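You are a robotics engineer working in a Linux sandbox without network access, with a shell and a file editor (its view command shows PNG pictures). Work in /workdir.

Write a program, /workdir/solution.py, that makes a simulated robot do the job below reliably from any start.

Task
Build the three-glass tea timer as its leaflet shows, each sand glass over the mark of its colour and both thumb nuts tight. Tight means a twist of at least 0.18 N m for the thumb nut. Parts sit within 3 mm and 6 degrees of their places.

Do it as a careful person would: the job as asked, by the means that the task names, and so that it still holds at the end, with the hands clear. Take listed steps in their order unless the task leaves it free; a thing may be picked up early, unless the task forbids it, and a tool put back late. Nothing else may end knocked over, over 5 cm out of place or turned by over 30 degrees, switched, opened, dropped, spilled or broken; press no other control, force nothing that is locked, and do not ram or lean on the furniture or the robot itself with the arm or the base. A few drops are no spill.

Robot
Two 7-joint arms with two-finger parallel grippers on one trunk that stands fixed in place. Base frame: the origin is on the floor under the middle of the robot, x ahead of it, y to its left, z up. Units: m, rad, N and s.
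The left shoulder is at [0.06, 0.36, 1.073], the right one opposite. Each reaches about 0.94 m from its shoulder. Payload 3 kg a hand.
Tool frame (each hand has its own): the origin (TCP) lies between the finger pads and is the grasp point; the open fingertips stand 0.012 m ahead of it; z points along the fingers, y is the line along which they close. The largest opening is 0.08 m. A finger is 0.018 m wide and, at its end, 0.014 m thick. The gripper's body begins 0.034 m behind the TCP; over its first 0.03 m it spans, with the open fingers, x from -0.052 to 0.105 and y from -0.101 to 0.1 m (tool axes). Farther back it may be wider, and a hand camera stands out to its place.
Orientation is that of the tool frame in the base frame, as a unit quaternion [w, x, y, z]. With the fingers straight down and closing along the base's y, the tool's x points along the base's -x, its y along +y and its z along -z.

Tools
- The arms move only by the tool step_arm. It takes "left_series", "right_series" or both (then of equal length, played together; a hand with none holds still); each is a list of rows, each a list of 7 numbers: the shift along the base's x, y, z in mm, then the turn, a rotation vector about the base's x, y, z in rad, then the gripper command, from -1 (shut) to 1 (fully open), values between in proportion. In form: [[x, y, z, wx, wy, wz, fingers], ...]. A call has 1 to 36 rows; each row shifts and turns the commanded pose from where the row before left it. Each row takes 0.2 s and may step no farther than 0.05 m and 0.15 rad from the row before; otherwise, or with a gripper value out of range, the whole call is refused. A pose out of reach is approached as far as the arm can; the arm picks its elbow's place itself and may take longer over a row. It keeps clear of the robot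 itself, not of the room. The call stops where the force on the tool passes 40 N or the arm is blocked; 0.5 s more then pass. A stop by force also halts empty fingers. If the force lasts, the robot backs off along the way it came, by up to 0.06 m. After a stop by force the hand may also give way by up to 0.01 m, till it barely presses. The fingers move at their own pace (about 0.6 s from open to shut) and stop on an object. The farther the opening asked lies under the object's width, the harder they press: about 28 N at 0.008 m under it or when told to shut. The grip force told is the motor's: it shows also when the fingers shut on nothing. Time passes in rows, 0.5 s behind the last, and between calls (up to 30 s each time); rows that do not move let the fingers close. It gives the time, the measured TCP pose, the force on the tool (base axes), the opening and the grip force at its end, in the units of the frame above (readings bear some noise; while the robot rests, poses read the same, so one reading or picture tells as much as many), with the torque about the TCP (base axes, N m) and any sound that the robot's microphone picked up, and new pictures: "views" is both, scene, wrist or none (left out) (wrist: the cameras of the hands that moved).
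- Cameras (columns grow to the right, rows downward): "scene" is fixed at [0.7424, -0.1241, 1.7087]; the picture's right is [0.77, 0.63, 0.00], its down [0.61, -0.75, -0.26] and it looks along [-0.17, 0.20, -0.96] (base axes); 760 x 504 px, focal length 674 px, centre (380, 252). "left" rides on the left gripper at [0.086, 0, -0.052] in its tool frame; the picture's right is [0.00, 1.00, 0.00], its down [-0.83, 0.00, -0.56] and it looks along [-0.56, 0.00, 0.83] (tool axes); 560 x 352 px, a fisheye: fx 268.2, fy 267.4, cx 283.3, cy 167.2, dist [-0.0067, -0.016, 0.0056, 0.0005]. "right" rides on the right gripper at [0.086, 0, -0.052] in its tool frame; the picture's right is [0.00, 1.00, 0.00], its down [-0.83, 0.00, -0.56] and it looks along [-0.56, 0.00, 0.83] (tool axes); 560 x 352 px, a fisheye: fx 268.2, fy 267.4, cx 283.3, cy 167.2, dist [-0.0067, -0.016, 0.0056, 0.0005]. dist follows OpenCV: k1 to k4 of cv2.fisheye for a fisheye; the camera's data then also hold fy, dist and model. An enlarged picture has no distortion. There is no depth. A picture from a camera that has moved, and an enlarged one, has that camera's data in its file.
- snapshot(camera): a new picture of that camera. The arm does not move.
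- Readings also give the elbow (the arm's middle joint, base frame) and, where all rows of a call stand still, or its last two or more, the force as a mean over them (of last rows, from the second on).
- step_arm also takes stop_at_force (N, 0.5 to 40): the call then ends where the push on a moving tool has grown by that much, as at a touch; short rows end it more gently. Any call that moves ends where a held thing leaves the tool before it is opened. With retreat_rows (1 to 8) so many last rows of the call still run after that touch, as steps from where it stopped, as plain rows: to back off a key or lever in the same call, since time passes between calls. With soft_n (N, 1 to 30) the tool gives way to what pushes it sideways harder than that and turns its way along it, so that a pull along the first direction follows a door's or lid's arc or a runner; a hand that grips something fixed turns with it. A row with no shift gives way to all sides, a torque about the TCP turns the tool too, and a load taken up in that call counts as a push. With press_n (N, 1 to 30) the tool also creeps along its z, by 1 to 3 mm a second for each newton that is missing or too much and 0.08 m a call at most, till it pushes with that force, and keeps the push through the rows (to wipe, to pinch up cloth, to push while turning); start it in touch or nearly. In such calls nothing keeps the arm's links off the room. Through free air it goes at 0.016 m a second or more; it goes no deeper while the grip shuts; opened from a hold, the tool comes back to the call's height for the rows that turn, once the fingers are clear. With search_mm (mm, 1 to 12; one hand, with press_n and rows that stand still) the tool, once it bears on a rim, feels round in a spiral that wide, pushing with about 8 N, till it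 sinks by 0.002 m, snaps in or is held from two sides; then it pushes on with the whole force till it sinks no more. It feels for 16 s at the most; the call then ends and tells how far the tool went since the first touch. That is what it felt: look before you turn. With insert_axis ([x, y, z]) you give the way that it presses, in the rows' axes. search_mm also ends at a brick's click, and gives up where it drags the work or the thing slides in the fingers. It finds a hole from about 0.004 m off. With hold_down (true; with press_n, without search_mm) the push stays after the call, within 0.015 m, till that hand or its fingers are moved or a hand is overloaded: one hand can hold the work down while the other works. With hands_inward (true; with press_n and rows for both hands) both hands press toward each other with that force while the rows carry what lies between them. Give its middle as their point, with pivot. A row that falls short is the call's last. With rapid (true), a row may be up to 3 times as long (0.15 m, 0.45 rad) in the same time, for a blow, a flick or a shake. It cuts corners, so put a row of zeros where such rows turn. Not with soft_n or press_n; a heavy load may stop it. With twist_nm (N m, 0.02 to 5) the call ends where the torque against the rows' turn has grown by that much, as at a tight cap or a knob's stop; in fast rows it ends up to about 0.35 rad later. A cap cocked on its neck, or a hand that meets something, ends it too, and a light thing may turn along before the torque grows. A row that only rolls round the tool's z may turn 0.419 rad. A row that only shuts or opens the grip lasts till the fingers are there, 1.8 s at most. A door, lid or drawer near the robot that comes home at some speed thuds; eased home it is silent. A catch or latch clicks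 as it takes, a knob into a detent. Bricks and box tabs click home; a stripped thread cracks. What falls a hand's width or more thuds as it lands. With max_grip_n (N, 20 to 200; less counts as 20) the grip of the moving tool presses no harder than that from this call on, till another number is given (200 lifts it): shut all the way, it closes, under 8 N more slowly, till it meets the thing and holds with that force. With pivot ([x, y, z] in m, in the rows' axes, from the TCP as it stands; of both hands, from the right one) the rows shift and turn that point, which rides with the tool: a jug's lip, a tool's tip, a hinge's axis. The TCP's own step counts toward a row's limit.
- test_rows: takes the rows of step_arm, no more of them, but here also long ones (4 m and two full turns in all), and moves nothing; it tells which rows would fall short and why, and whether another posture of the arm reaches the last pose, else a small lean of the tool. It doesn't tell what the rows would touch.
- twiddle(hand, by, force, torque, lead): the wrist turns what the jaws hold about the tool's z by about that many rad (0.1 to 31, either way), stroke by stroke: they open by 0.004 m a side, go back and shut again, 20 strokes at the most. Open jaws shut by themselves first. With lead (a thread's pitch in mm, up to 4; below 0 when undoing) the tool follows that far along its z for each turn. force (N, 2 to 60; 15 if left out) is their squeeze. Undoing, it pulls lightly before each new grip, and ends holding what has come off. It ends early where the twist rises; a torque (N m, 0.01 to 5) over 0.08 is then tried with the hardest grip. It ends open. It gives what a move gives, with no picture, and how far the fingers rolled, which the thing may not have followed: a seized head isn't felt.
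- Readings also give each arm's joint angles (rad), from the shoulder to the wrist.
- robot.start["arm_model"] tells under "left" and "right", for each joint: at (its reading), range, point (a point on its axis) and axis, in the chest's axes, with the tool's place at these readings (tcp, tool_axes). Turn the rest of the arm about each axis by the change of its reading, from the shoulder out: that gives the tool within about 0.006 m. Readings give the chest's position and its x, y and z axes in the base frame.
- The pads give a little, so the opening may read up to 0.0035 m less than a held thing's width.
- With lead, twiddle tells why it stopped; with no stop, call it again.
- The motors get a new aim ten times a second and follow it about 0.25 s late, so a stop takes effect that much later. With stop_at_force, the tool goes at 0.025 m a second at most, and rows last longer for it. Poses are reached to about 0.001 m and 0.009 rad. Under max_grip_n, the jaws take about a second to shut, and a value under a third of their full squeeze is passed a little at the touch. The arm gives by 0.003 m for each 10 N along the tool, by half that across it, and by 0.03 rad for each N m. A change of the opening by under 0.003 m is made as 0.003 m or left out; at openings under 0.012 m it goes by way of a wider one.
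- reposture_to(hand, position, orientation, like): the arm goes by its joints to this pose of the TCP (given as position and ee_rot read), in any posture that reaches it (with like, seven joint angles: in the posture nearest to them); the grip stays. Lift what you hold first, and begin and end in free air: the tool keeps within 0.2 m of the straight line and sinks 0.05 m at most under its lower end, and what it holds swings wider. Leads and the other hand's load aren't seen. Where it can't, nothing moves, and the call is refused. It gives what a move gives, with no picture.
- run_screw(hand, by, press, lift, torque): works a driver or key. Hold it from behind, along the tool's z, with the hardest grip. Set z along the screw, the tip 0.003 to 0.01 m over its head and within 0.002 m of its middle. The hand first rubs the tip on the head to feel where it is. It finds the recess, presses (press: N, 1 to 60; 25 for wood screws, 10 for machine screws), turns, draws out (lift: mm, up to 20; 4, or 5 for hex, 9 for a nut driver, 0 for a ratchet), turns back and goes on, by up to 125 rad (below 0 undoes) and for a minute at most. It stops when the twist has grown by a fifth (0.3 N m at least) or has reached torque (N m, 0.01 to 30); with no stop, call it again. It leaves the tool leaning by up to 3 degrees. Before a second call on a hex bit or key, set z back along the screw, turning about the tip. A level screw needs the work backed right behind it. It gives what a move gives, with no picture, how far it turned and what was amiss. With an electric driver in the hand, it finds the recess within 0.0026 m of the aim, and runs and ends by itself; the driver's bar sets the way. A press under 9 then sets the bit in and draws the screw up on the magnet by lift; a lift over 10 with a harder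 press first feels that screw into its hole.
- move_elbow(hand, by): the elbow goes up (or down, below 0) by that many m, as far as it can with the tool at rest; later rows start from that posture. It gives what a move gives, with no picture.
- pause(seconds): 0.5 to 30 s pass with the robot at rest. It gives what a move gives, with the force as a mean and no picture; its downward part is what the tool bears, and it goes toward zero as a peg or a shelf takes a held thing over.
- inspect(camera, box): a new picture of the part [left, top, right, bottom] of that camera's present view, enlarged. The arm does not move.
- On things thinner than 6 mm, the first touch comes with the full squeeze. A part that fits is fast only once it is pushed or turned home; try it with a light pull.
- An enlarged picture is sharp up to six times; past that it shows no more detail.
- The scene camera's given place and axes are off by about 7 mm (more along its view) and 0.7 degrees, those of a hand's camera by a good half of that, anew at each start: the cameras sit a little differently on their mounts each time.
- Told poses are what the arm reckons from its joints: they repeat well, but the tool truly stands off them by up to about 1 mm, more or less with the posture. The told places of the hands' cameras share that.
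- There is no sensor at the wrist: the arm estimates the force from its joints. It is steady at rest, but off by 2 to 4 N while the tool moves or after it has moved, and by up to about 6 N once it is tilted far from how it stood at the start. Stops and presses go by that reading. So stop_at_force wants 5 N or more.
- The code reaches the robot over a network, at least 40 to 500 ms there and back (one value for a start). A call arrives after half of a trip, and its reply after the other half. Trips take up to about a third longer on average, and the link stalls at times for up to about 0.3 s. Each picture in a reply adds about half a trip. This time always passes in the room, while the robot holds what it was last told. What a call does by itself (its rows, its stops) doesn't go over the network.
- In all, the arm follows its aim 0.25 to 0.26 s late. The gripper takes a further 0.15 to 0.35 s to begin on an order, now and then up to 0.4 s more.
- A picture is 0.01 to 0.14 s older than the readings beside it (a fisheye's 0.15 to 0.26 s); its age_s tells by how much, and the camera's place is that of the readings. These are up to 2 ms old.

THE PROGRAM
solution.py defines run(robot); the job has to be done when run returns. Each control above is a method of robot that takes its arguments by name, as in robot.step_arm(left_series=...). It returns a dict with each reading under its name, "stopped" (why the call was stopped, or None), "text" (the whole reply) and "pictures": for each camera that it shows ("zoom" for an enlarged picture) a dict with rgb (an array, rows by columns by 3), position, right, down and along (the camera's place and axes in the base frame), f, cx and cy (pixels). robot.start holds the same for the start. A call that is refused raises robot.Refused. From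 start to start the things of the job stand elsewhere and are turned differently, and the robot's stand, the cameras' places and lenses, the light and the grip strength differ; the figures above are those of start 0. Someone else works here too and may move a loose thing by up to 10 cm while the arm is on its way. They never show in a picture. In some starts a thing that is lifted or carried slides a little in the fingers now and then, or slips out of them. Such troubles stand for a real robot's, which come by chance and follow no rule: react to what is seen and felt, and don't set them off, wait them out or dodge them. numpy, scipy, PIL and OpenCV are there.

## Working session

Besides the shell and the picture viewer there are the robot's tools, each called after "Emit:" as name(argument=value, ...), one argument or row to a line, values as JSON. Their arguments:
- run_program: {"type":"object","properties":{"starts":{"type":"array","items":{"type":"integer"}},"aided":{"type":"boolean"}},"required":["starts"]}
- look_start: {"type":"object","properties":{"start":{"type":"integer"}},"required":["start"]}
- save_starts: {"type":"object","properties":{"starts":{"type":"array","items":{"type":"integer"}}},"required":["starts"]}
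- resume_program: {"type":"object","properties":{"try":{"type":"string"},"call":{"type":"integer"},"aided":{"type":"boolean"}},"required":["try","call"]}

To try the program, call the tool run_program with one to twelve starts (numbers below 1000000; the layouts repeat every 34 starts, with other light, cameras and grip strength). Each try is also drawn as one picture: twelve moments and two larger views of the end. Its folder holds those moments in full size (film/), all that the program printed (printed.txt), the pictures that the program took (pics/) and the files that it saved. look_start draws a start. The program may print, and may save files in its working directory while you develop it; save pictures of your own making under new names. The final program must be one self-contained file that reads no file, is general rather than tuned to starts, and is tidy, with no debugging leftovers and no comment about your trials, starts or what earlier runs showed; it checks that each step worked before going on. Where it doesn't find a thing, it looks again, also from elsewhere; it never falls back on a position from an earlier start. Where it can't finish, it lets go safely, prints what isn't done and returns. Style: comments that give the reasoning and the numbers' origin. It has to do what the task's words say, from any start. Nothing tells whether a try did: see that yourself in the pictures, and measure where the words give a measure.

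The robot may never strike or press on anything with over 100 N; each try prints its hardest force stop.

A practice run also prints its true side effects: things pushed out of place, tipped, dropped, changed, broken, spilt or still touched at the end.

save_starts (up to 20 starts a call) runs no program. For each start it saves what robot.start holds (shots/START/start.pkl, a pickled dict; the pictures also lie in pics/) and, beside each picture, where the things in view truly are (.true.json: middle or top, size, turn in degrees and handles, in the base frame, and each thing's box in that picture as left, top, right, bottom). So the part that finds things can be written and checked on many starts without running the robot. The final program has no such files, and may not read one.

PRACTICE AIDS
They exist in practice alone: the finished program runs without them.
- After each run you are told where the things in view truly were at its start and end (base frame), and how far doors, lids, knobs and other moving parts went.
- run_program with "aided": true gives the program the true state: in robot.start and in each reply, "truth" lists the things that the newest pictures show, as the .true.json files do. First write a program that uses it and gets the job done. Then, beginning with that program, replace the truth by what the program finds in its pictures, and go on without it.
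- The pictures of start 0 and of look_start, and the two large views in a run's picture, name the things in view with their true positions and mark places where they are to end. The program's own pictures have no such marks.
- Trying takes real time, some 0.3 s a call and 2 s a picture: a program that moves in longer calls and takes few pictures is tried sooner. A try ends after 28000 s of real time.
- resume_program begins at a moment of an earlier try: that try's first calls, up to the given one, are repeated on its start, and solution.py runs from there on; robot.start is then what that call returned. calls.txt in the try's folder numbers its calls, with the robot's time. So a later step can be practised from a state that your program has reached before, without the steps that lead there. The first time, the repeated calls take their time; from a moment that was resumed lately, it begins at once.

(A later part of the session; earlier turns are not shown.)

```bash
cd /workdir; ls; ls dev tmp; wc -l dev/*.py; cat build.sh; cat dev/a_head.py dev/b_arm.py
```

```text
__pycache__
build.sh
dev
last.sh
mont.py
old
pics
runs
shots
solution.py
start0
tab.py
tab2.py
tmp
dev:
a_head.py
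b_arm.py
c_parts.py
d_bench.py
e1.py
e2.py
e3.py
e4.py
e5.py
e_see.py
f_find.py
g_plan.py
h_job.py
lib0.py
off.py
t1.py
t2.py
t3.py
truthlib.py
x1.py
x2.py
x3.py
z_dev.py

tmp:
a.png
b.png
c1.py
c2.py
c3.py
c4.py
c5.py
c6.py
cal34.pkl
cal37.pkl
cal41.pkl
cal46.pkl
cal52.pkl
cal56.pkl
cal57.pkl
cal62.pkl
cal66.pkl
cal67.pkl
d1.py
d2.py
ed.py
g_old.py
k1.py
k2.py
k3.py
loose10_4.pkl
loose11_4.pkl
loose13_4.pkl
loose5_4.pkl
loose6_3.pkl
loose7_4.pkl
m.png
m1.png
mk.py
n1.py
o1.txt
o2.txt
p1.py
p2.py
p3.py
p3a.txt
p3b.txt
p4.py
p5.py
p6.py
q1.py
q2.py
q3.py
s1.py
s2.py
sv10_4_1.jpg
sv10_4_2.jpg
sv10_4_4.jpg
sv10_4_5.jpg
sv11_4_1.jpg
sv11_4_2.jpg
sv11_4_4.jpg
sv11_4_5.jpg
sv13_4_1.jpg
sv13_4_2.jpg
sv13_4_4.jpg
sv13_4_5.jpg
sv5_4_1.jpg
sv5_4_2.jpg
sv5_4_4.jpg
sv5_4_5.jpg
sv6_3_1.jpg
sv6_3_2.jpg
sv6_3_4.jpg
sv6_3_5.jpg
sv7_4_1.jpg
sv7_4_2.jpg
sv7_4_4.jpg
sv7_4_5.jpg
t3.py
v1.py
v2.py
    75 dev/a_head.py
   319 dev/b_arm.py
   185 dev/c_parts.py
   122 dev/d_bench.py
    26 dev/e1.py
    25 dev/e2.py
    50 dev/e3.py
    10 dev/e4.py
    40 dev/e5.py
   311 dev/e_see.py
   261 dev/f_find.py
   360 dev/g_plan.py
   534 dev/h_job.py
    59 dev/lib0.py
    75 dev/off.py
    75 dev/t1.py
    98 dev/t2.py
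    40 dev/t3.py
     7 dev/truthlib.py
    34 dev/x1.py
    95 dev/x2.py
    52 dev/x3.py
   111 dev/z_dev.py
  2964 total
#!/bin/bash
cd /workdir/dev; cat a_head.py b_arm.py c_parts.py d_bench.py e_see.py f_find.py g_plan.py h_job.py > ../solution.py
[ "$1" = final ] || cat z_dev.py >> ../solution.py
python3 -m py_compile ../solution.py && wc -l ../solution.py
"""Builds the three-glass tea timer: pillars, sand glasses, top bar, thumb nuts.

Only the hand cameras are used. A survey from above finds the parts roughly; each hand
then calibrates its camera on the timer's base. Every part is measured closely before it
is grasped, again in the fingers just before it is fitted, and once more after it is let
go. Hand poses are picked for reach and for clearance from everything that was seen.
When anything is amiss, the table is surveyed anew, and what has fallen is stood up again.

Lengths are in m, angles in degrees unless a name says otherwise.
"""
import functools
import itertools
from dataclasses import dataclass, field, replace

import cv2
import numpy as np
from scipy.spatial import ConvexHull, cKDTree
from scipy.spatial.transform import Rotation

# ---------------------------------------------------------------------------- the kit
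# Sizes measured on the parts in enlarged pictures. Heights count from a part's underside.
BASE_SIZE, BAR_SIZE, WOOD_CHAMFER = (0.160, 0.054, 0.018), (0.160, 0.040, 0.010), 0.0009
ROD_X, ROD_R, ROD_TOP, THREAD_LENGTH = 0.064, 0.003, 0.126, 0.010
POCKET_X, POCKET_R, POCKET_FLOOR = 0.032, 0.014, 0.011
BAR_HOLES = [(-ROD_X, 0.0036), (-POCKET_X, 0.0065), (0.0, 0.0065), (POCKET_X, 0.0065), (ROD_X, 0.0036)]
PILLAR_R, PILLAR_H, BORE_R = 0.00745, 0.090, 0.0035
GLASS_R, GLASS_H, NUB_R = 0.012, 0.105, 0.005
GLASS_CAPS, GLASS_SHOULDER = (0.014, 0.073), 0.096      # clear between its coloured caps; a nub stands on the shoulder
NUT_R, NUT_H, NUT_PITCH = 0.0131, 0.016, 0.001
COLLAR_R, COLLAR_H = 0.007, 0.003       # under the nut, round its blind bore
TIGHT = 0.18        # N m, as the task asks
COLOURS = ("green", "yellow", "red")
HEIGHTS = {"pillar": PILLAR_H, "glass": GLASS_H, "bar": BAR_SIZE[2], "nut": NUT_H}
BAR_TOP = BASE_SIZE[2] + PILLAR_H + BAR_SIZE[2]
# How high its holder keeps a part off the table, and the holders as blocks (x, size): a board
# with two pegs, a rack, and a plate with two ribs.
HOLDER_LIFT = {"pillar": 0.012, "glass": 0.005, "bar": 0.016, "nut": 0.0}
HOLDER_BLOCKS = {
    "pillar": [(0.0, (0.12, 0.05, 0.012)), (-0.035, (0.006, 0.006, 0.034)), (0.035, (0.006, 0.006, 0.034))],
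    "glass": [(0.0, (0.18, 0.05, 0.016))],
    "bar": [(0.0, (0.11, 0.05, 0.004)), (-0.05, (0.01, 0.05, 0.016)), (0.05, (0.01, 0.05, 0.016))]}
# The leaflet's face: width, and how far back and up its top edge lies from its foot.
LEAFLET = (0.42, 0.14, 0.265)

UP = np.array([0.0, 0.0, 1.0])


class Lost(Exception):
    """Something is not where it should be, so the table has to be looked over again."""


def up(height):
    return UP * height


def turn_z(yaw):
    c, s = np.cos(np.radians(yaw)), np.sin(np.radians(yaw))
    return np.array([[c, -s, 0.0], [s, c, 0.0], [0.0, 0.0, 1.0]])


def unit(v):
    return v / np.linalg.norm(v, axis=-1, keepdims=True)


def heading(v):
    return np.degrees(np.arctan2(v[1], v[0]))


def wrap(angle, period=360.0):
    return (angle + period / 2) % period - period / 2


def flat_distance(a, b):
    return float(np.hypot(*(np.asarray(a)[:2] - np.asarray(b)[:2])))


# ---------------------------------------------------------------------------- the arms
@dataclass(frozen=True)
class Pose:
    """A hand pose. Yaw is the way that its camera looks; tilt swings the fingers from
    straight down toward that way, about the line along which they close."""
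    p: np.ndarray
    yaw: float = 0.0
    tilt: float = 0.0

    def R(self):
        c, s = np.cos(np.radians(self.tilt)), np.sin(np.radians(self.tilt))
        return turn_z(self.yaw) @ np.array([[-c, 0.0, s], [0.0, 1.0, 0.0], [-s, 0.0, -c]])

    def shifted(self, by):
        return replace(self, p=self.p + by)

    def at_height(self, z):
        return replace(self, p=np.array([self.p[0], self.p[1], z]))

    def toward(self, other, share):
        return Pose(self.p + share * (other.p - self.p), self.yaw + share * (other.yaw - self.yaw),
                    self.tilt + share * (other.tilt - self.tilt))

    def steps_to(self, other, length, angle):
        turn = abs(other.yaw - self.yaw) + abs(other.tilt - self.tilt)
        count = int(np.ceil(max(np.linalg.norm(other.p - self.p) / length, turn / angle, 1)))
        return [self.toward(other, (i + 1) / count) for i in range(count)]


# Link lengths, from robot.start["arm_model"]: shoulder to elbow, elbow to wrist, and the
# wrist's place behind and beside the tool's axis.
UPPER_ARM, FOREARM, WRIST_BACK, WRIST_SIDE = 0.3266, 0.3928, 0.207, 0.088
FULL_STRETCH = 0.716     # 3 mm short of a straight arm
LEAST_STRETCH = 0.28     # the elbow joint's other limit
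EASY_STRETCH = 0.68      # beyond this the elbow swings fast and the force reading gets poor
ELBOW_OUT = 0.06         # past the shoulder, sideways: no camera watches there, and a wall may be near
# The hand as boxes in tool axes (low corner, high corner): body, counterweight, the
# camera's slanted case in three steps, its strut. The depths come from touching the table with it.
HAND_BOXES = np.array([
    [[-0.033, -0.103, -0.150], [0.033, 0.103, -0.034]],
    [[-0.053, -0.020, -0.090], [-0.030, 0.020, -0.048]],
    [[0.060, -0.018, -0.080], [0.074, 0.018, -0.036]],
    [[0.074, -0.018, -0.080], [0.094, 0.018, -0.048]],
    [[0.094, -0.018, -0.080], [0.106, 0.018, -0.064]],
    [[0.030, -0.012, -0.110], [0.090, 0.012, -0.050]]])
FINGERTIP, FINGER_WIDTH, FINGER_DEPTH = 0.012, 0.018, 0.017
# The shut fingertips as the camera sees them, measured in enlarged pictures: a black pad
# between grey carriers. Half widths of both, and the z of their near and far ends.
PAD_HALF, CARRIER_HALF, PAD_ENDS = 0.00835, 0.0131, (-0.0055, 0.0098)
# The camera's place and its right, down and along in tool axes, as its pictures tell them.
CAMERA_AT = np.array([0.0864, 0.0, -0.052])
CAMERA_AXES = np.array([[0.0, 1.0, 0.0], [-0.8268, 0.0, -0.5625], [-0.5625, 0.0, 0.8268]])


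def finger_reach(tilt):
    """How far the fingertips' lowest corner lies under the TCP."""
    return FINGERTIP * np.cos(np.radians(tilt)) + FINGER_WIDTH / 2 * abs(np.sin(np.radians(tilt)))


def box_distance(points, low, high):
    beyond = np.maximum(np.maximum(low - points, points - high), 0)
    return np.sqrt(np.einsum("...i,...i", beyond, beyond))


def as_balls(points, radius=0.0):
    return np.c_[points, np.full(len(points), radius)]


def segment_distance(points, a, b):
    share = np.clip((points - a) @ (b - a) / ((b - a) @ (b - a)), 0, 1)
    return np.linalg.norm(points - a - share[:, None] * (b - a), axis=1)


class Arm:
    """One arm: its moves, its readings, and a model of what it reaches and would touch."""

    def __init__(self, robot, name, readings):
        self.robot, self.name = robot, name
        self.readings = readings            # shared: each reply tells of both arms
        self.shoulder = np.add(robot.start["chest position"], robot.start["arm_model"][name]["point"][0])
        self.side = 1 if name == "left" else -1
        # The last joint turns 119 degrees one way from the arm's own direction and 209 the
        # other, mirrored between the arms; 14 are kept in hand.
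        self.roll_range = sorted((105.0 * self.side, -195.0 * self.side))
        self.easy_joints = self["joint angles"]
        self.fingers = 1.0
        self.strength = 0.0                 # the force with which they shut on nothing
        self.load = None                    # the part that it holds, in tool axes
        self.waits = False                  # where it is, while the other one works
        self.aim = Pose(np.zeros(3))
        self.camera_error = np.zeros(6)
        self.reading_error = np.zeros(3)    # pictures tell the hand's place with more digits
        self.lens = robot.start["pictures"][name]
        self.table_colour = None
        self.take_measured_as_aim()

    # ------------------------------------------------------------------------ readings
    def __getitem__(self, reading):
        return self.readings[f"{self.name}_{reading}"]

    @property
    def position(self):
        return self["position"] + self.reading_error

    @property
    def orientation(self):
        return Rotation.from_quat(np.roll(self["ee_rot"], -1)).as_matrix()

    @property
    def held(self):
        return self.load.carried_by(self.position, self.orientation)

    def holds(self, width):
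        """The pads give by up to 3.5 mm, and a slipping grip reads next to no force."""
        return -0.0045 < self["width"] - width < 0.003 and self["grip_force"] > 8

    def is_at(self, pose):
        """Within a few times what a plain move is told to miss by."""
        turn = Rotation.from_matrix(pose.R @ self.orientation.T).magnitude()
        return np.linalg.norm(self.position - pose.p) < 0.005 and turn < 0.04

    # ------------------------------------------------------------------------ moves
    def call(self, control, **arguments):
        try:
            reply = getattr(self.robot, control)(**arguments)
        except self.robot.Refused as refusal:
            raise Lost(f"the robot refused to {control} ({refusal})") from refusal
        self.readings.update(reply)
        return reply

    def take_measured_as_aim(self):
        R = self.orientation
        yaw = heading([R[1, 1], -R[0, 1]])
        self.aim = Pose(self.position, self.aim.yaw + wrap(yaw - self.aim.yaw),
                        np.degrees(np.arctan2(-R[2, 0], -R[2, 2])))
        self.aim_R = R

    def rows_through(self, poses, most):
        """The rows, and the orientation that they end in. What a row may not turn is left to the next."""
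        rows, p, R = [], self.aim.p, self.aim_R
        for pose in poses:
            turn = Rotation.from_matrix(pose.R @ R.T).as_rotvec()
            turn *= min(np.radians(most) / (np.linalg.norm(turn) + 1e-9), 1)
            rows.append([float(v) for v in (*(1000 * (pose.p - p)), *turn, self.fingers)])
            p, R = pose.p, Rotation.from_rotvec(turn).as_matrix() @ R
        return rows, R

    def move(self, *goals, step=0.04, turn=7.5, **options):
        """Go through the goals in straight lines. Gives why it stopped early, or None."""
        poses, start = [], self.aim
        for goal in goals:
            poses += start.steps_to(goal, step, turn)
            start = goal
        for first in range(0, len(poses), 36):
            part = poses[first:first + 36]
            rows, R = self.rows_through(part, max(turn, 8.5))
            reply = self.call("step_arm", **{f"{self.name}_series": rows}, **options)
            if reply["stopped"]:
                self.follow_stop([self.aim, *part], touch="row's line" in reply["stopped"])
                return reply["stopped"]
            self.aim, self.aim_R = part[-1], R
            if "out of reach" in reply["text"] and not self.is_at(self.aim):
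                self.take_measured_as_aim()
                return "out of reach"
        return None

    def follow_stop(self, path, touch):
        """Rows are relative, so the aim has to follow what a stop did to it: a touch leaves it
        on the row's line, any other stop puts it where the tool is."""
        near = int(np.argmin([np.linalg.norm(pose.p - self.position) for pose in path]))
        self.aim, self.aim_R = path[near], path[near].R
        if touch:
            along = unit(path[max(near, 1)].p - path[max(near, 1) - 1].p + up(1e-9))
            self.aim = self.aim.shifted(along * (along @ (self.position - self.aim.p)))
        else:
            self.take_measured_as_aim()

    def fly(self, goal):
        """Straight up to the goal's height, then across: for goals high above everything."""
        start = self.aim.at_height(max(goal.p[2], self.aim.p[2]))
        way = [*self.aim.steps_to(start, 0.04, 7.5), *start.steps_to(goal, 0.04, 7.5)]
        return self.move(*map(self.within_reach, way), step=0.045)

    def unwind(self, pose):
        """Go to the pose by the joints and take the posture of the start again: left to itself, the elbow drifts."""
        quaternion = np.roll(Rotation.from_matrix(pose.R).as_quat(), 1)
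        try:
            self.call("reposture_to", hand=self.name, position=pose.p.tolist(), orientation=quaternion.tolist(), like=self.easy_joints)
        except Lost:
            self.fly(pose)
        self.aim = pose
        self.take_measured_as_aim()

    def settle(self, pose, point=np.zeros(3)):
        """Bring a point of the tool to its place in the pose: friction in the joints leaves
        a plain move up to 1 mm off."""
        self.take_measured_as_aim()
        self.move(pose, step=0.01)
        for _ in range(3):
            miss = pose.p + pose.R @ point - self.position - self.orientation @ point
            if not 0.0003 < np.linalg.norm(miss) < 0.003:
                break
            self.move(self.aim.shifted(miss))

    def lower(self, depth, step=0.005):
        """Go down by so much, or to a touch. Gives how much is missing. The force reading jumps
        now and then, so a touch counts only once it comes twice at the same height."""
        goal, floor, touch = self.aim.shifted(up(-depth)), self.position[2] - depth, np.inf
        while self.move(goal, step=step, stop_at_force=6):
            if touch - self.position[2] < 0.0015:
                return max(self.position[2] - floor, 0.0)
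            touch = self.position[2]
            self.move(self.aim.shifted(up(0.003)))
        return 0.0

    def ease_off(self):
        """End a downward press: the aim comes up to where the hand is."""
        if self.position[2] - self.aim.p[2] > 0.0015:
            self.move(self.aim.at_height(self.position[2]), step=0.002)

    def ask_opening(self, width):
        """The fingers go there during the next move."""
        self.fingers = float(np.clip(width / 0.04 - 1, -1, 1))

    def set_opening(self, width):
        self.ask_opening(width)
        self.call("step_arm", **{f"{self.name}_series": [[0.0] * 6 + [self.fingers]]})

    # ------------------------------------------------------------------------ the model
    def own_yaw(self, p):
        """The yaw that looks straight out from the shoulder."""
        return heading(p - self.shoulder)

    def yaws_for(self, p, yaw, period):
        """Those of yaw + k * period that the wrist can take at p, the least roll first."""
        rolls = wrap(yaw - self.own_yaw(p), period) + period * np.arange(-360 // period, 360 // period + 1)
        return [self.own_yaw(p) + roll for roll in sorted(rolls, key=abs) if self.roll_range[0] <= roll <= self.roll_range[1]]

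    def joints(self, pose):
        """Elbow and wrist for a pose, with the elbow up in the arm's upright plane."""
        axis = pose.R[:, 2]
        flange = pose.p - WRIST_BACK * axis - self.shoulder
        forearm = flange
        for _ in range(3):
            side = forearm - (forearm @ axis) * axis
            wrist = flange - WRIST_SIDE / (side @ side) ** 0.5 * side
            span = (wrist @ wrist) ** 0.5
            ahead = np.clip((span ** 2 + UPPER_ARM ** 2 - FOREARM ** 2) / (2 * span), -UPPER_ARM, UPPER_ARM)
            rise = UP - wrist[2] * wrist / span ** 2
            elbow = ahead / span * wrist + ((UPPER_ARM ** 2 - ahead ** 2) / (rise @ rise)) ** 0.5 * rise
            forearm = wrist - elbow
        return self.shoulder + elbow, self.shoulder + wrist

    def stretch(self, pose):
        return float(np.linalg.norm(self.joints(pose)[1] - self.shoulder))

    def elbow_fits(self, pose):
        """The arm helps a roll toward the wrist's long side by swinging its elbow out, by up to 0.27 of that roll."""
        elbow, wrist = np.subtract(self.joints(pose), self.shoulder)
        swing = -self.side * 0.27 * max(self.side * (self.own_yaw(pose.p) - pose.yaw), 0)
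        return self.side * Rotation.from_rotvec(np.radians(swing) * unit(wrist)).apply(elbow)[1] < ELBOW_OUT

    def wrist_fits(self, pose):
        """A tilt must not bring the hand in line with the forearm, where the wrist would whirl
        round, nor take the last joint to its end."""
        if abs(pose.tilt) < 4:
            return True
        elbow, wrist = self.joints(pose)
        axis, left = pose.R[:, 2], unit(np.cross(UP, wrist - self.shoulder))
        bend = axis @ np.cross(left, unit(wrist - elbow)) + 0.4 * abs(axis @ left)
        across, ahead, _ = (pose.p - wrist) @ pose.R[:, [1, 0, 2]] * [-1, -1, 1]
        roll = pose.yaw - self.own_yaw(pose.p)
        roll += wrap(heading([ahead, across]) - roll)
        return bend > 0.4 and self.roll_range[0] - 5 < roll < self.roll_range[1] + 5

    def within_reach(self, pose):
        """The pose, drawn toward the shoulder, or away from it, and righted, as far as it has to be."""
        outward = unit((pose.p - self.shoulder) * [1, 1, 0])
        while not self.wrist_fits(pose):
            pose = replace(pose, tilt=0.9 * pose.tilt)
        while self.stretch(pose) > FULL_STRETCH:
            pose = pose.shifted(-0.003 * outward)
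        while self.stretch(pose) < 0.5 and not self.elbow_fits(pose):
            pose = pose.shifted(0.005 * outward)
        return pose

    def clearance(self, pose, opening, balls):
        """Least gap between hand and forearm and the balls (rows of x, y, z, radius)."""
        height, away = balls[:, 2] - pose.p[2], np.hypot(*(balls[:, :2] - pose.p[:2]).T)
        in_question = height > (np.where(away < 0.17, -0.08, 0.2 * away - 0.02) if abs(pose.tilt) < 50 else -0.13)
        if not in_question.any():
            return np.inf
        elbow, wrist = self.joints(pose)
        points = balls[in_question, :3]
        local = (points - pose.p) @ pose.R
        mirrored = np.c_[local[:, 0], np.abs(local[:, 1]), local[:, 2]]
        half = opening / 2
        behind = pose.p - pose.R[:, 2] * 0.16
        gaps = [box_distance(local[None], HAND_BOXES[:, :1], HAND_BOXES[:, 1:]).min(axis=0),
                box_distance(mirrored, [-0.009, half, -0.01], [0.009, half + 0.014, FINGERTIP]),
                box_distance(mirrored, [-0.011, half + 0.008, -0.04], [0.011, half + 0.028, -0.012]),
                segment_distance(points, behind, behind - pose.R[:, 2] * 0.1) - 0.052,
                segment_distance(points, wrist, elbow) - 0.085]
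        return float((np.min(gaps, axis=0) - balls[in_question, 3]).min())

    def balls(self, pose):
        """The same shape as balls, for the other arm to keep clear of, with 12 mm to spare round the hand."""
        elbow, wrist = self.joints(pose)
        hand = pose.p + np.vstack([solid.surface[::3] for solid in solids_of("hand")]) @ pose.R.T
        behind = pose.p - np.outer(np.linspace(0.16, 0.26, 4), pose.R[:, 2])
        return np.vstack([as_balls(hand, 0.012), as_balls(behind, 0.06), as_balls(np.linspace(wrist, elbow, 9), 0.093)])

    def lowest_point(self, pose):
        """Height of the lowest corner of the hand's body, or of the wrist's underside."""
        down = pose.R[2]
        body = np.minimum(HAND_BOXES[:, 0] * down, HAND_BOXES[:, 1] * down).sum(axis=1).min()
        return pose.p[2] + min(body, -WRIST_BACK * down[2] - 0.085)
```

```bash
cd /workdir; cat dev/c_parts.py dev/d_bench.py
```

```text
# ---------------------------------------------------------------------------- the parts
def ring(radius, z, x=0.0, count=40):
    a = np.linspace(0, 2 * np.pi, count, endpoint=False)
    return np.c_[x + radius * np.cos(a), radius * np.sin(a), np.full(count, z)]


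def cylinder(radius, low, high, chamfer, x=0.0):
    return np.vstack([ring(radius - chamfer, low, x), ring(radius, low + chamfer, x),
                      ring(radius, high - chamfer, x), ring(radius - chamfer, high, x)])


def block(low, high, chamfer=0.0):
    corners = np.array(list(itertools.product(*zip(low, high))), float)
    inward = np.sign(corners.mean(axis=0) - corners) * chamfer
    return np.vstack([corners + inward * keep for keep in 1 - np.eye(3)])


def slab(size, chamfer):
    return block((-size[0] / 2, -size[1] / 2, 0), (size[0] / 2, size[1] / 2, size[2]), chamfer)


class Solid:
    """A convex piece of a part. Its outline in a picture is the hull of its corners. Its
    stuff tells which colour lies inside that outline. A flat one, such as a hole's rim, hides nothing."""

    def __init__(self, corners, stuff):
        self.corners, self.stuff = corners, stuff
        self.middle = corners.mean(axis=0)
        self.radius = np.linalg.norm(corners - self.middle, axis=1).max()
        self.size = np.sort(np.ptp(corners, axis=0))[1]
        flat = np.ptp(corners, axis=0).min() == 0
        self.planes = None if flat else np.unique(ConvexHull(corners).equations.round(7), axis=0)

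    def surface(self):
        """Points on the solid, some 6 mm apart (more on large ones), with its corners among them."""
        step = max(0.006, self.size / 30)
        points = [self.corners]
        for a, b, c in self.corners[ConvexHull(self.corners).simplices] if self.planes is not None else ():
            count = int(np.linalg.norm([b - a, c - a, c - b], axis=1).max() / step) + 2
            shares = np.array([(i, j) for i in range(count + 1) for j in range(count + 1 - i)]) / count
            points.append(a + shares @ [b - a, c - a])
        points = np.vstack(points)
        return points[np.unique((points / step).round(), axis=0, return_index=True)[1]]

    def outside(self, points):
        """About how far the points lie outside the solid (own axes), below zero inside."""
        return (points @ self.planes[:, :3].T + self.planes[:, 3]).max(axis=-1)

    def hides(self, eye, points):
        """Which of the points lie behind or inside the solid, seen from the eye (own axes)."""
        hidden = np.linalg.norm(np.cross(unit(points - eye), self.middle - eye), axis=1) < self.radius + 0.001
        if not hidden.any():
            return hidden
        normals, offsets = self.planes[:, :3], self.planes[:, 3]
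        outside = normals @ eye + offsets - 0.0005      # grown a little: edges right beside it are unsafe too
        rate = (points[hidden] - eye) @ normals.T
        share = -outside / np.where(np.abs(rate) < 1e-12, 1e-12, rate)
        enters = np.where(rate < 0, share, 0.0).max(axis=1)
        leaves = np.where(rate >= 0, share, 1.0).min(axis=1)
        hidden[hidden] = enters < np.minimum(leaves, 1.0)
        return hidden


@functools.lru_cache(maxsize=None)
def solids_of(kind, colour=""):
    if kind == "base":
        solids = [Solid(slab(BASE_SIZE, WOOD_CHAMFER), "walnut")]
        solids += [Solid(ring(POCKET_R, BASE_SIZE[2], k * POCKET_X), "hole") for k in (-1, 0, 1)]
        for x in (-ROD_X, ROD_X):
            solids += [Solid(cylinder(ROD_R, BASE_SIZE[2], ROD_TOP - THREAD_LENGTH, 0.0, x), "mirror"),
                       Solid(cylinder(ROD_R, ROD_TOP - THREAD_LENGTH, ROD_TOP, 0.0008, x), "steel")]
        return solids
    if kind == "bar":
        return [Solid(slab(BAR_SIZE, WOOD_CHAMFER), "walnut")] + [
            Solid(ring(radius, BAR_SIZE[2] - 0.001, x), "hole") for x, radius in BAR_HOLES]
    if kind == "pillar":
        return [Solid(cylinder(PILLAR_R, 0.0, PILLAR_H, 0.0006), "brass"),
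                Solid(ring(BORE_R, 0.0), "hole"), Solid(ring(BORE_R, PILLAR_H), "hole")]
    if kind == "glass":
        return [Solid(cylinder(GLASS_R, 0.0, GLASS_CAPS[0], 0.001), colour),
                Solid(cylinder(GLASS_R - 0.001, GLASS_CAPS[0], GLASS_CAPS[1], 0.0), "mirror"),
                Solid(cylinder(GLASS_R, GLASS_CAPS[1], GLASS_SHOULDER, 0.0014), colour),
                Solid(cylinder(NUB_R, GLASS_SHOULDER, GLASS_H, 0.0012), colour)]
    if kind == "nut":
        return [Solid(cylinder(NUT_R, COLLAR_H, NUT_H, 0.0006), "brass"),
                Solid(cylinder(COLLAR_R, 0.0, COLLAR_H, 0.0), "mirror"), Solid(ring(ROD_R, 0.0), "hole")]
    if kind == "leaflet":
        width, back, height = LEAFLET
        return [Solid(np.array([(x, y, z) for x in (-width / 2, width / 2) for y, z in ((0, 0), (back, height), (back, height - 0.004))]), "paper")]
    if kind.endswith("holder"):
        return [Solid(slab(size, 0.0) + [x, 0, 0], "mirror") for x, size in HOLDER_BLOCKS[kind.split()[0]]]
    if kind == "hand":
        return [Solid(block(*box), "mirror") for box in HAND_BOXES]
    if kind == "pads":
        strips = [(-PAD_HALF, PAD_HALF, "black"), (PAD_HALF, CARRIER_HALF, "grey"), (-CARRIER_HALF, -PAD_HALF, "grey")]
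        return [Solid(np.array([(FINGER_WIDTH / 2, y, z) for y in (a, b) for z in PAD_ENDS]), stuff) for a, b, stuff in strips]
    return [Solid(block((0, 0, 0), (FINGER_WIDTH, FINGER_DEPTH, 0.05)), "mirror")]


@dataclass(eq=False)
class Part:
    kind: str
    p: np.ndarray                   # the middle of its underside
    R: np.ndarray = field(default_factory=lambda: np.eye(3))
    colour: str = ""
    sure: bool = True               # or else it wants a closer look before it is grasped

    @property
    def name(self):
        return f"{self.colour} {self.kind}".strip()

    @property
    def middle(self):
        return self.point(z=HEIGHTS.get(self.kind, 0.0) / 2)

    @property
    def yaw(self):
        return heading(self.R[:, 0])

    @property
    def lean(self):
        return np.degrees(np.arccos(np.clip(self.R[2, 2], -1, 1)))

    @property
    def lies(self):
        """Whether it leans too much, either way up, for the fingers to right it as they shut."""
        return 15 < self.lean < 165

    @property
    def solids(self):
        return solids_of(self.kind, self.colour)

    def point(self, x=0.0, y=0.0, z=0.0):
        return self.p + self.R @ [x, y, z]

    def seen_from(self, p, R):
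        """The part in the axes of a frame."""
        return replace(self, p=(self.p - p) @ R, R=R.T @ self.R)

    def carried_by(self, p, R):
        """A part that is given in the axes of a frame, in the room's."""
        return replace(self, p=p + R @ self.p, R=R @ self.R)

    def turned_to(self, R):
        """The part in that orientation, about the same middle."""
        return replace(self, p=self.middle - R @ self.R.T @ (self.middle - self.p), R=R)

    def turned_over(self):
        return self.turned_to(self.R * [-1, 1, -1])

    def resting(self, floor, lean=0.0, yaw=0.0):
        """The part leaning toward that yaw, with its lowest point at the floor's height."""
        part = self.turned_to(turn_z(yaw) @ Rotation.from_euler("y", lean, degrees=True).as_matrix())
        return replace(part, p=part.p + up(floor - part.bottom))

    @property
    def bottom(self):
        return self.corners()[:, 2].min()

    def settled(self, floor):
        """The part once it has tipped onto its nearest face or side."""
        lean = 90 * round(self.lean / 90)
        return self.resting(floor, lean, heading(self.R[:, 2]) if lean == 90 else self.yaw)

    def corners(self):
        return self.p + np.vstack([solid.corners for solid in self.solids]) @ self.R.T

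    def surface(self):
        return self.p + np.vstack([solid.surface for solid in self.solids]) @ self.R.T

    def runs_into(self, other):
        """Whether its core lies in the other; a part that only rests on it does not."""
        points = (0.6 * self.surface() + 0.4 * self.middle - other.p) @ other.R
        gaps = np.min([solid.outside(points) for solid in other.solids if solid.planes is not None], axis=0)
        return np.mean(gaps < 0.001) > 0.1

    def hides(self, eye, points, but=None):
        hidden = np.zeros(len(points), bool)
        for solid in self.solids:
            if solid is not but and solid.planes is not None:
                hidden |= solid.hides((eye - self.p) @ self.R, (points - self.p) @ self.R)
        return hidden


# ---------------------------------------------------------------------------- the bench
@dataclass(frozen=True)
class Handling:
    """How one kind of part is held and fitted."""
    width: float        # between the pads
    opening: float      # 8 to 12 mm a side to spare, yet slim enough to pass its neighbours
    holds: tuple        # places for the TCP in its own axes, the best first
    tip: float          # how far the fingertips stay over its underside
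    look: float         # from how far above the grasp it is measured; it is lifted as far
    entry: float = 0.0  # how far above the base's underside it first meets its seat,
    rest: float = 0.0   # and where it ends


HANDLING = {
    # By a rod, just above a fitted pillar.
    "base": Handling(2 * ROD_R, 0.030, ((-ROD_X, 0, 0.123), (ROD_X, 0, 0.123)), 0.0, 0.05),
    # So near its top that the rod's end stays short of the gripper's body.
    "pillar": Handling(2 * PILLAR_R, 0.035, ((0, 0, 0.082), (0, 0, 0.045)), 0.0, 0.05, ROD_TOP, BASE_SIZE[2]),
    # By a cap, never by the glass.
    "glass": Handling(2 * GLASS_R, 0.040, ((0, 0, 0.090), (0, 0, 0.007)), 0.0, 0.05, BASE_SIZE[2], POCKET_FLOOR),
    # Between or beyond the ribs of its holder.
    "bar": Handling(BAR_SIZE[1], 0.058, tuple((x, 0, 0.005) for x in (0, -0.025, 0.025, -0.068, 0.068)), -0.004, 0.09,
                    ROD_TOP, BAR_TOP - BAR_SIZE[2]),
    "nut": Handling(2 * NUT_R, 0.042, ((0, 0, 0.0155),), 0.002, 0.05, ROD_TOP, BAR_TOP)}
HOVER = ROD_TOP + 0.015     # a held part's underside waits here; a slide in the fingers is less than that
CELL = 0.003
# The part of the room that the arms can get at, as a grid of x and y.
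GRID = np.stack(np.meshgrid(0.2 + CELL * np.arange(300), -0.6 + CELL * np.arange(400), indexing="ij"), axis=-1)


@dataclass(frozen=True)
class Seat:
    """A part's place in the timer: x counts along the base, from its middle."""
    kind: str
    x: float
    colour: str = ""

    @property
    def name(self):
        return f"{self.colour} {self.kind}".strip()


NUT_SEATS = Seat("nut", -ROD_X), Seat("nut", ROD_X)


def lift_of(part):
    """A long part that lies is lifted so high that it could swing down in the fingers."""
    return max(HANDLING[part.kind].look, HEIGHTS[part.kind] if part.lies else 0.0)


@dataclass(frozen=True, eq=False)
class Bench:
    """What is known to be on the table."""
    table: float                # its height
    on_table: np.ndarray        # its cells of the grid
    base: Part
    marks: tuple = ()           # their colours along the base, once read
    filled: tuple = ()          # seats
    loose: tuple = ()
    fixtures: tuple = ()        # holders and leaflets
    clutter: np.ndarray = field(default_factory=lambda: np.zeros((0, 3)))       # points on all else
    decoys: tuple = ()          # what the survey took for parts, but a closer look did not
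    helper: np.ndarray = field(default_factory=lambda: np.zeros((0, 4)))        # balls: an arm that steadies the timer

    def empty_seats(self):
        """In the leaflet's order."""
        glasses = [Seat("glass", k * POCKET_X, colour) for k, colour in zip((-1, 0, 1), self.marks or COLOURS)]
        seats = [Seat("pillar", -ROD_X), Seat("pillar", ROD_X), *glasses, Seat("bar", 0.0), *NUT_SEATS]
        return [seat for seat in seats if seat not in self.filled]

    def next_seats(self):
        """The glasses may go in in any order, so one that has fallen on the base comes first."""
        empty = self.empty_seats()
        names = [seat.name for seat in empty if seat.kind == empty[0].kind]
        names = [part.name for part in self.loose if part.name in names and flat_distance(part.middle, self.base.p) < ROD_X] or names
        return [seat for seat in empty if seat.name == names[0]]

    def on(self, seat, height=None):
        """The part as it sits in the seat, or at that height over it."""
        height = HANDLING[seat.kind].rest if height is None else height
        return Part(seat.kind, self.base.point(seat.x, 0, height), self.base.R, seat.colour)

    def emptied(self, seat):
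        return replace(self, filled=tuple(other for other in self.filled if other != seat))

    def timer(self):
        return [self.base] + [self.on(seat) for seat in self.filled] if self.base else []

    @property
    def things(self):
        return [*self.timer, *self.loose, *self.fixtures]

    def without(self, part):
        if part.kind == "base":
            return replace(self, base=None)
        return replace(self, loose=tuple(other for other in self.loose if other is not part))

    def plus(self, part, seat=None):
        if part.kind == "base":
            return replace(self, base=part)
        return replace(self, filled=(*self.filled, seat)) if seat else replace(self, loose=(*self.loose, part))

    def balls(self):
        """All that a hand could touch, grown by how far off the survey may have it."""
        return np.vstack([self.helper, as_balls(self.clutter, 0.01),
                          *(as_balls(part.surface(), 0.002) for part in (*self.timer, *self.loose)),
                          *(as_balls(part.surface(), 0.005 * (part.kind == "leaflet")) for part in self.fixtures)])

    def room(self):
        """For each cell of the grid, how far off the nearest thing or the table's rim is."""
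        free = self.on_table.copy()
        cells = np.clip(((self.balls[:, :2] - GRID[0, 0]) / CELL).round().astype(int), 0, np.subtract(free.shape, 1))
        free[cells[:, 0], cells[:, 1]] = 0
        return CELL * cv2.distanceTransform(free, cv2.DIST_L2, 5)

    def room_at(self, points):
        return sample(self.room, (points[..., 1::-1] - GRID[0, 0, ::-1]) / CELL)
```

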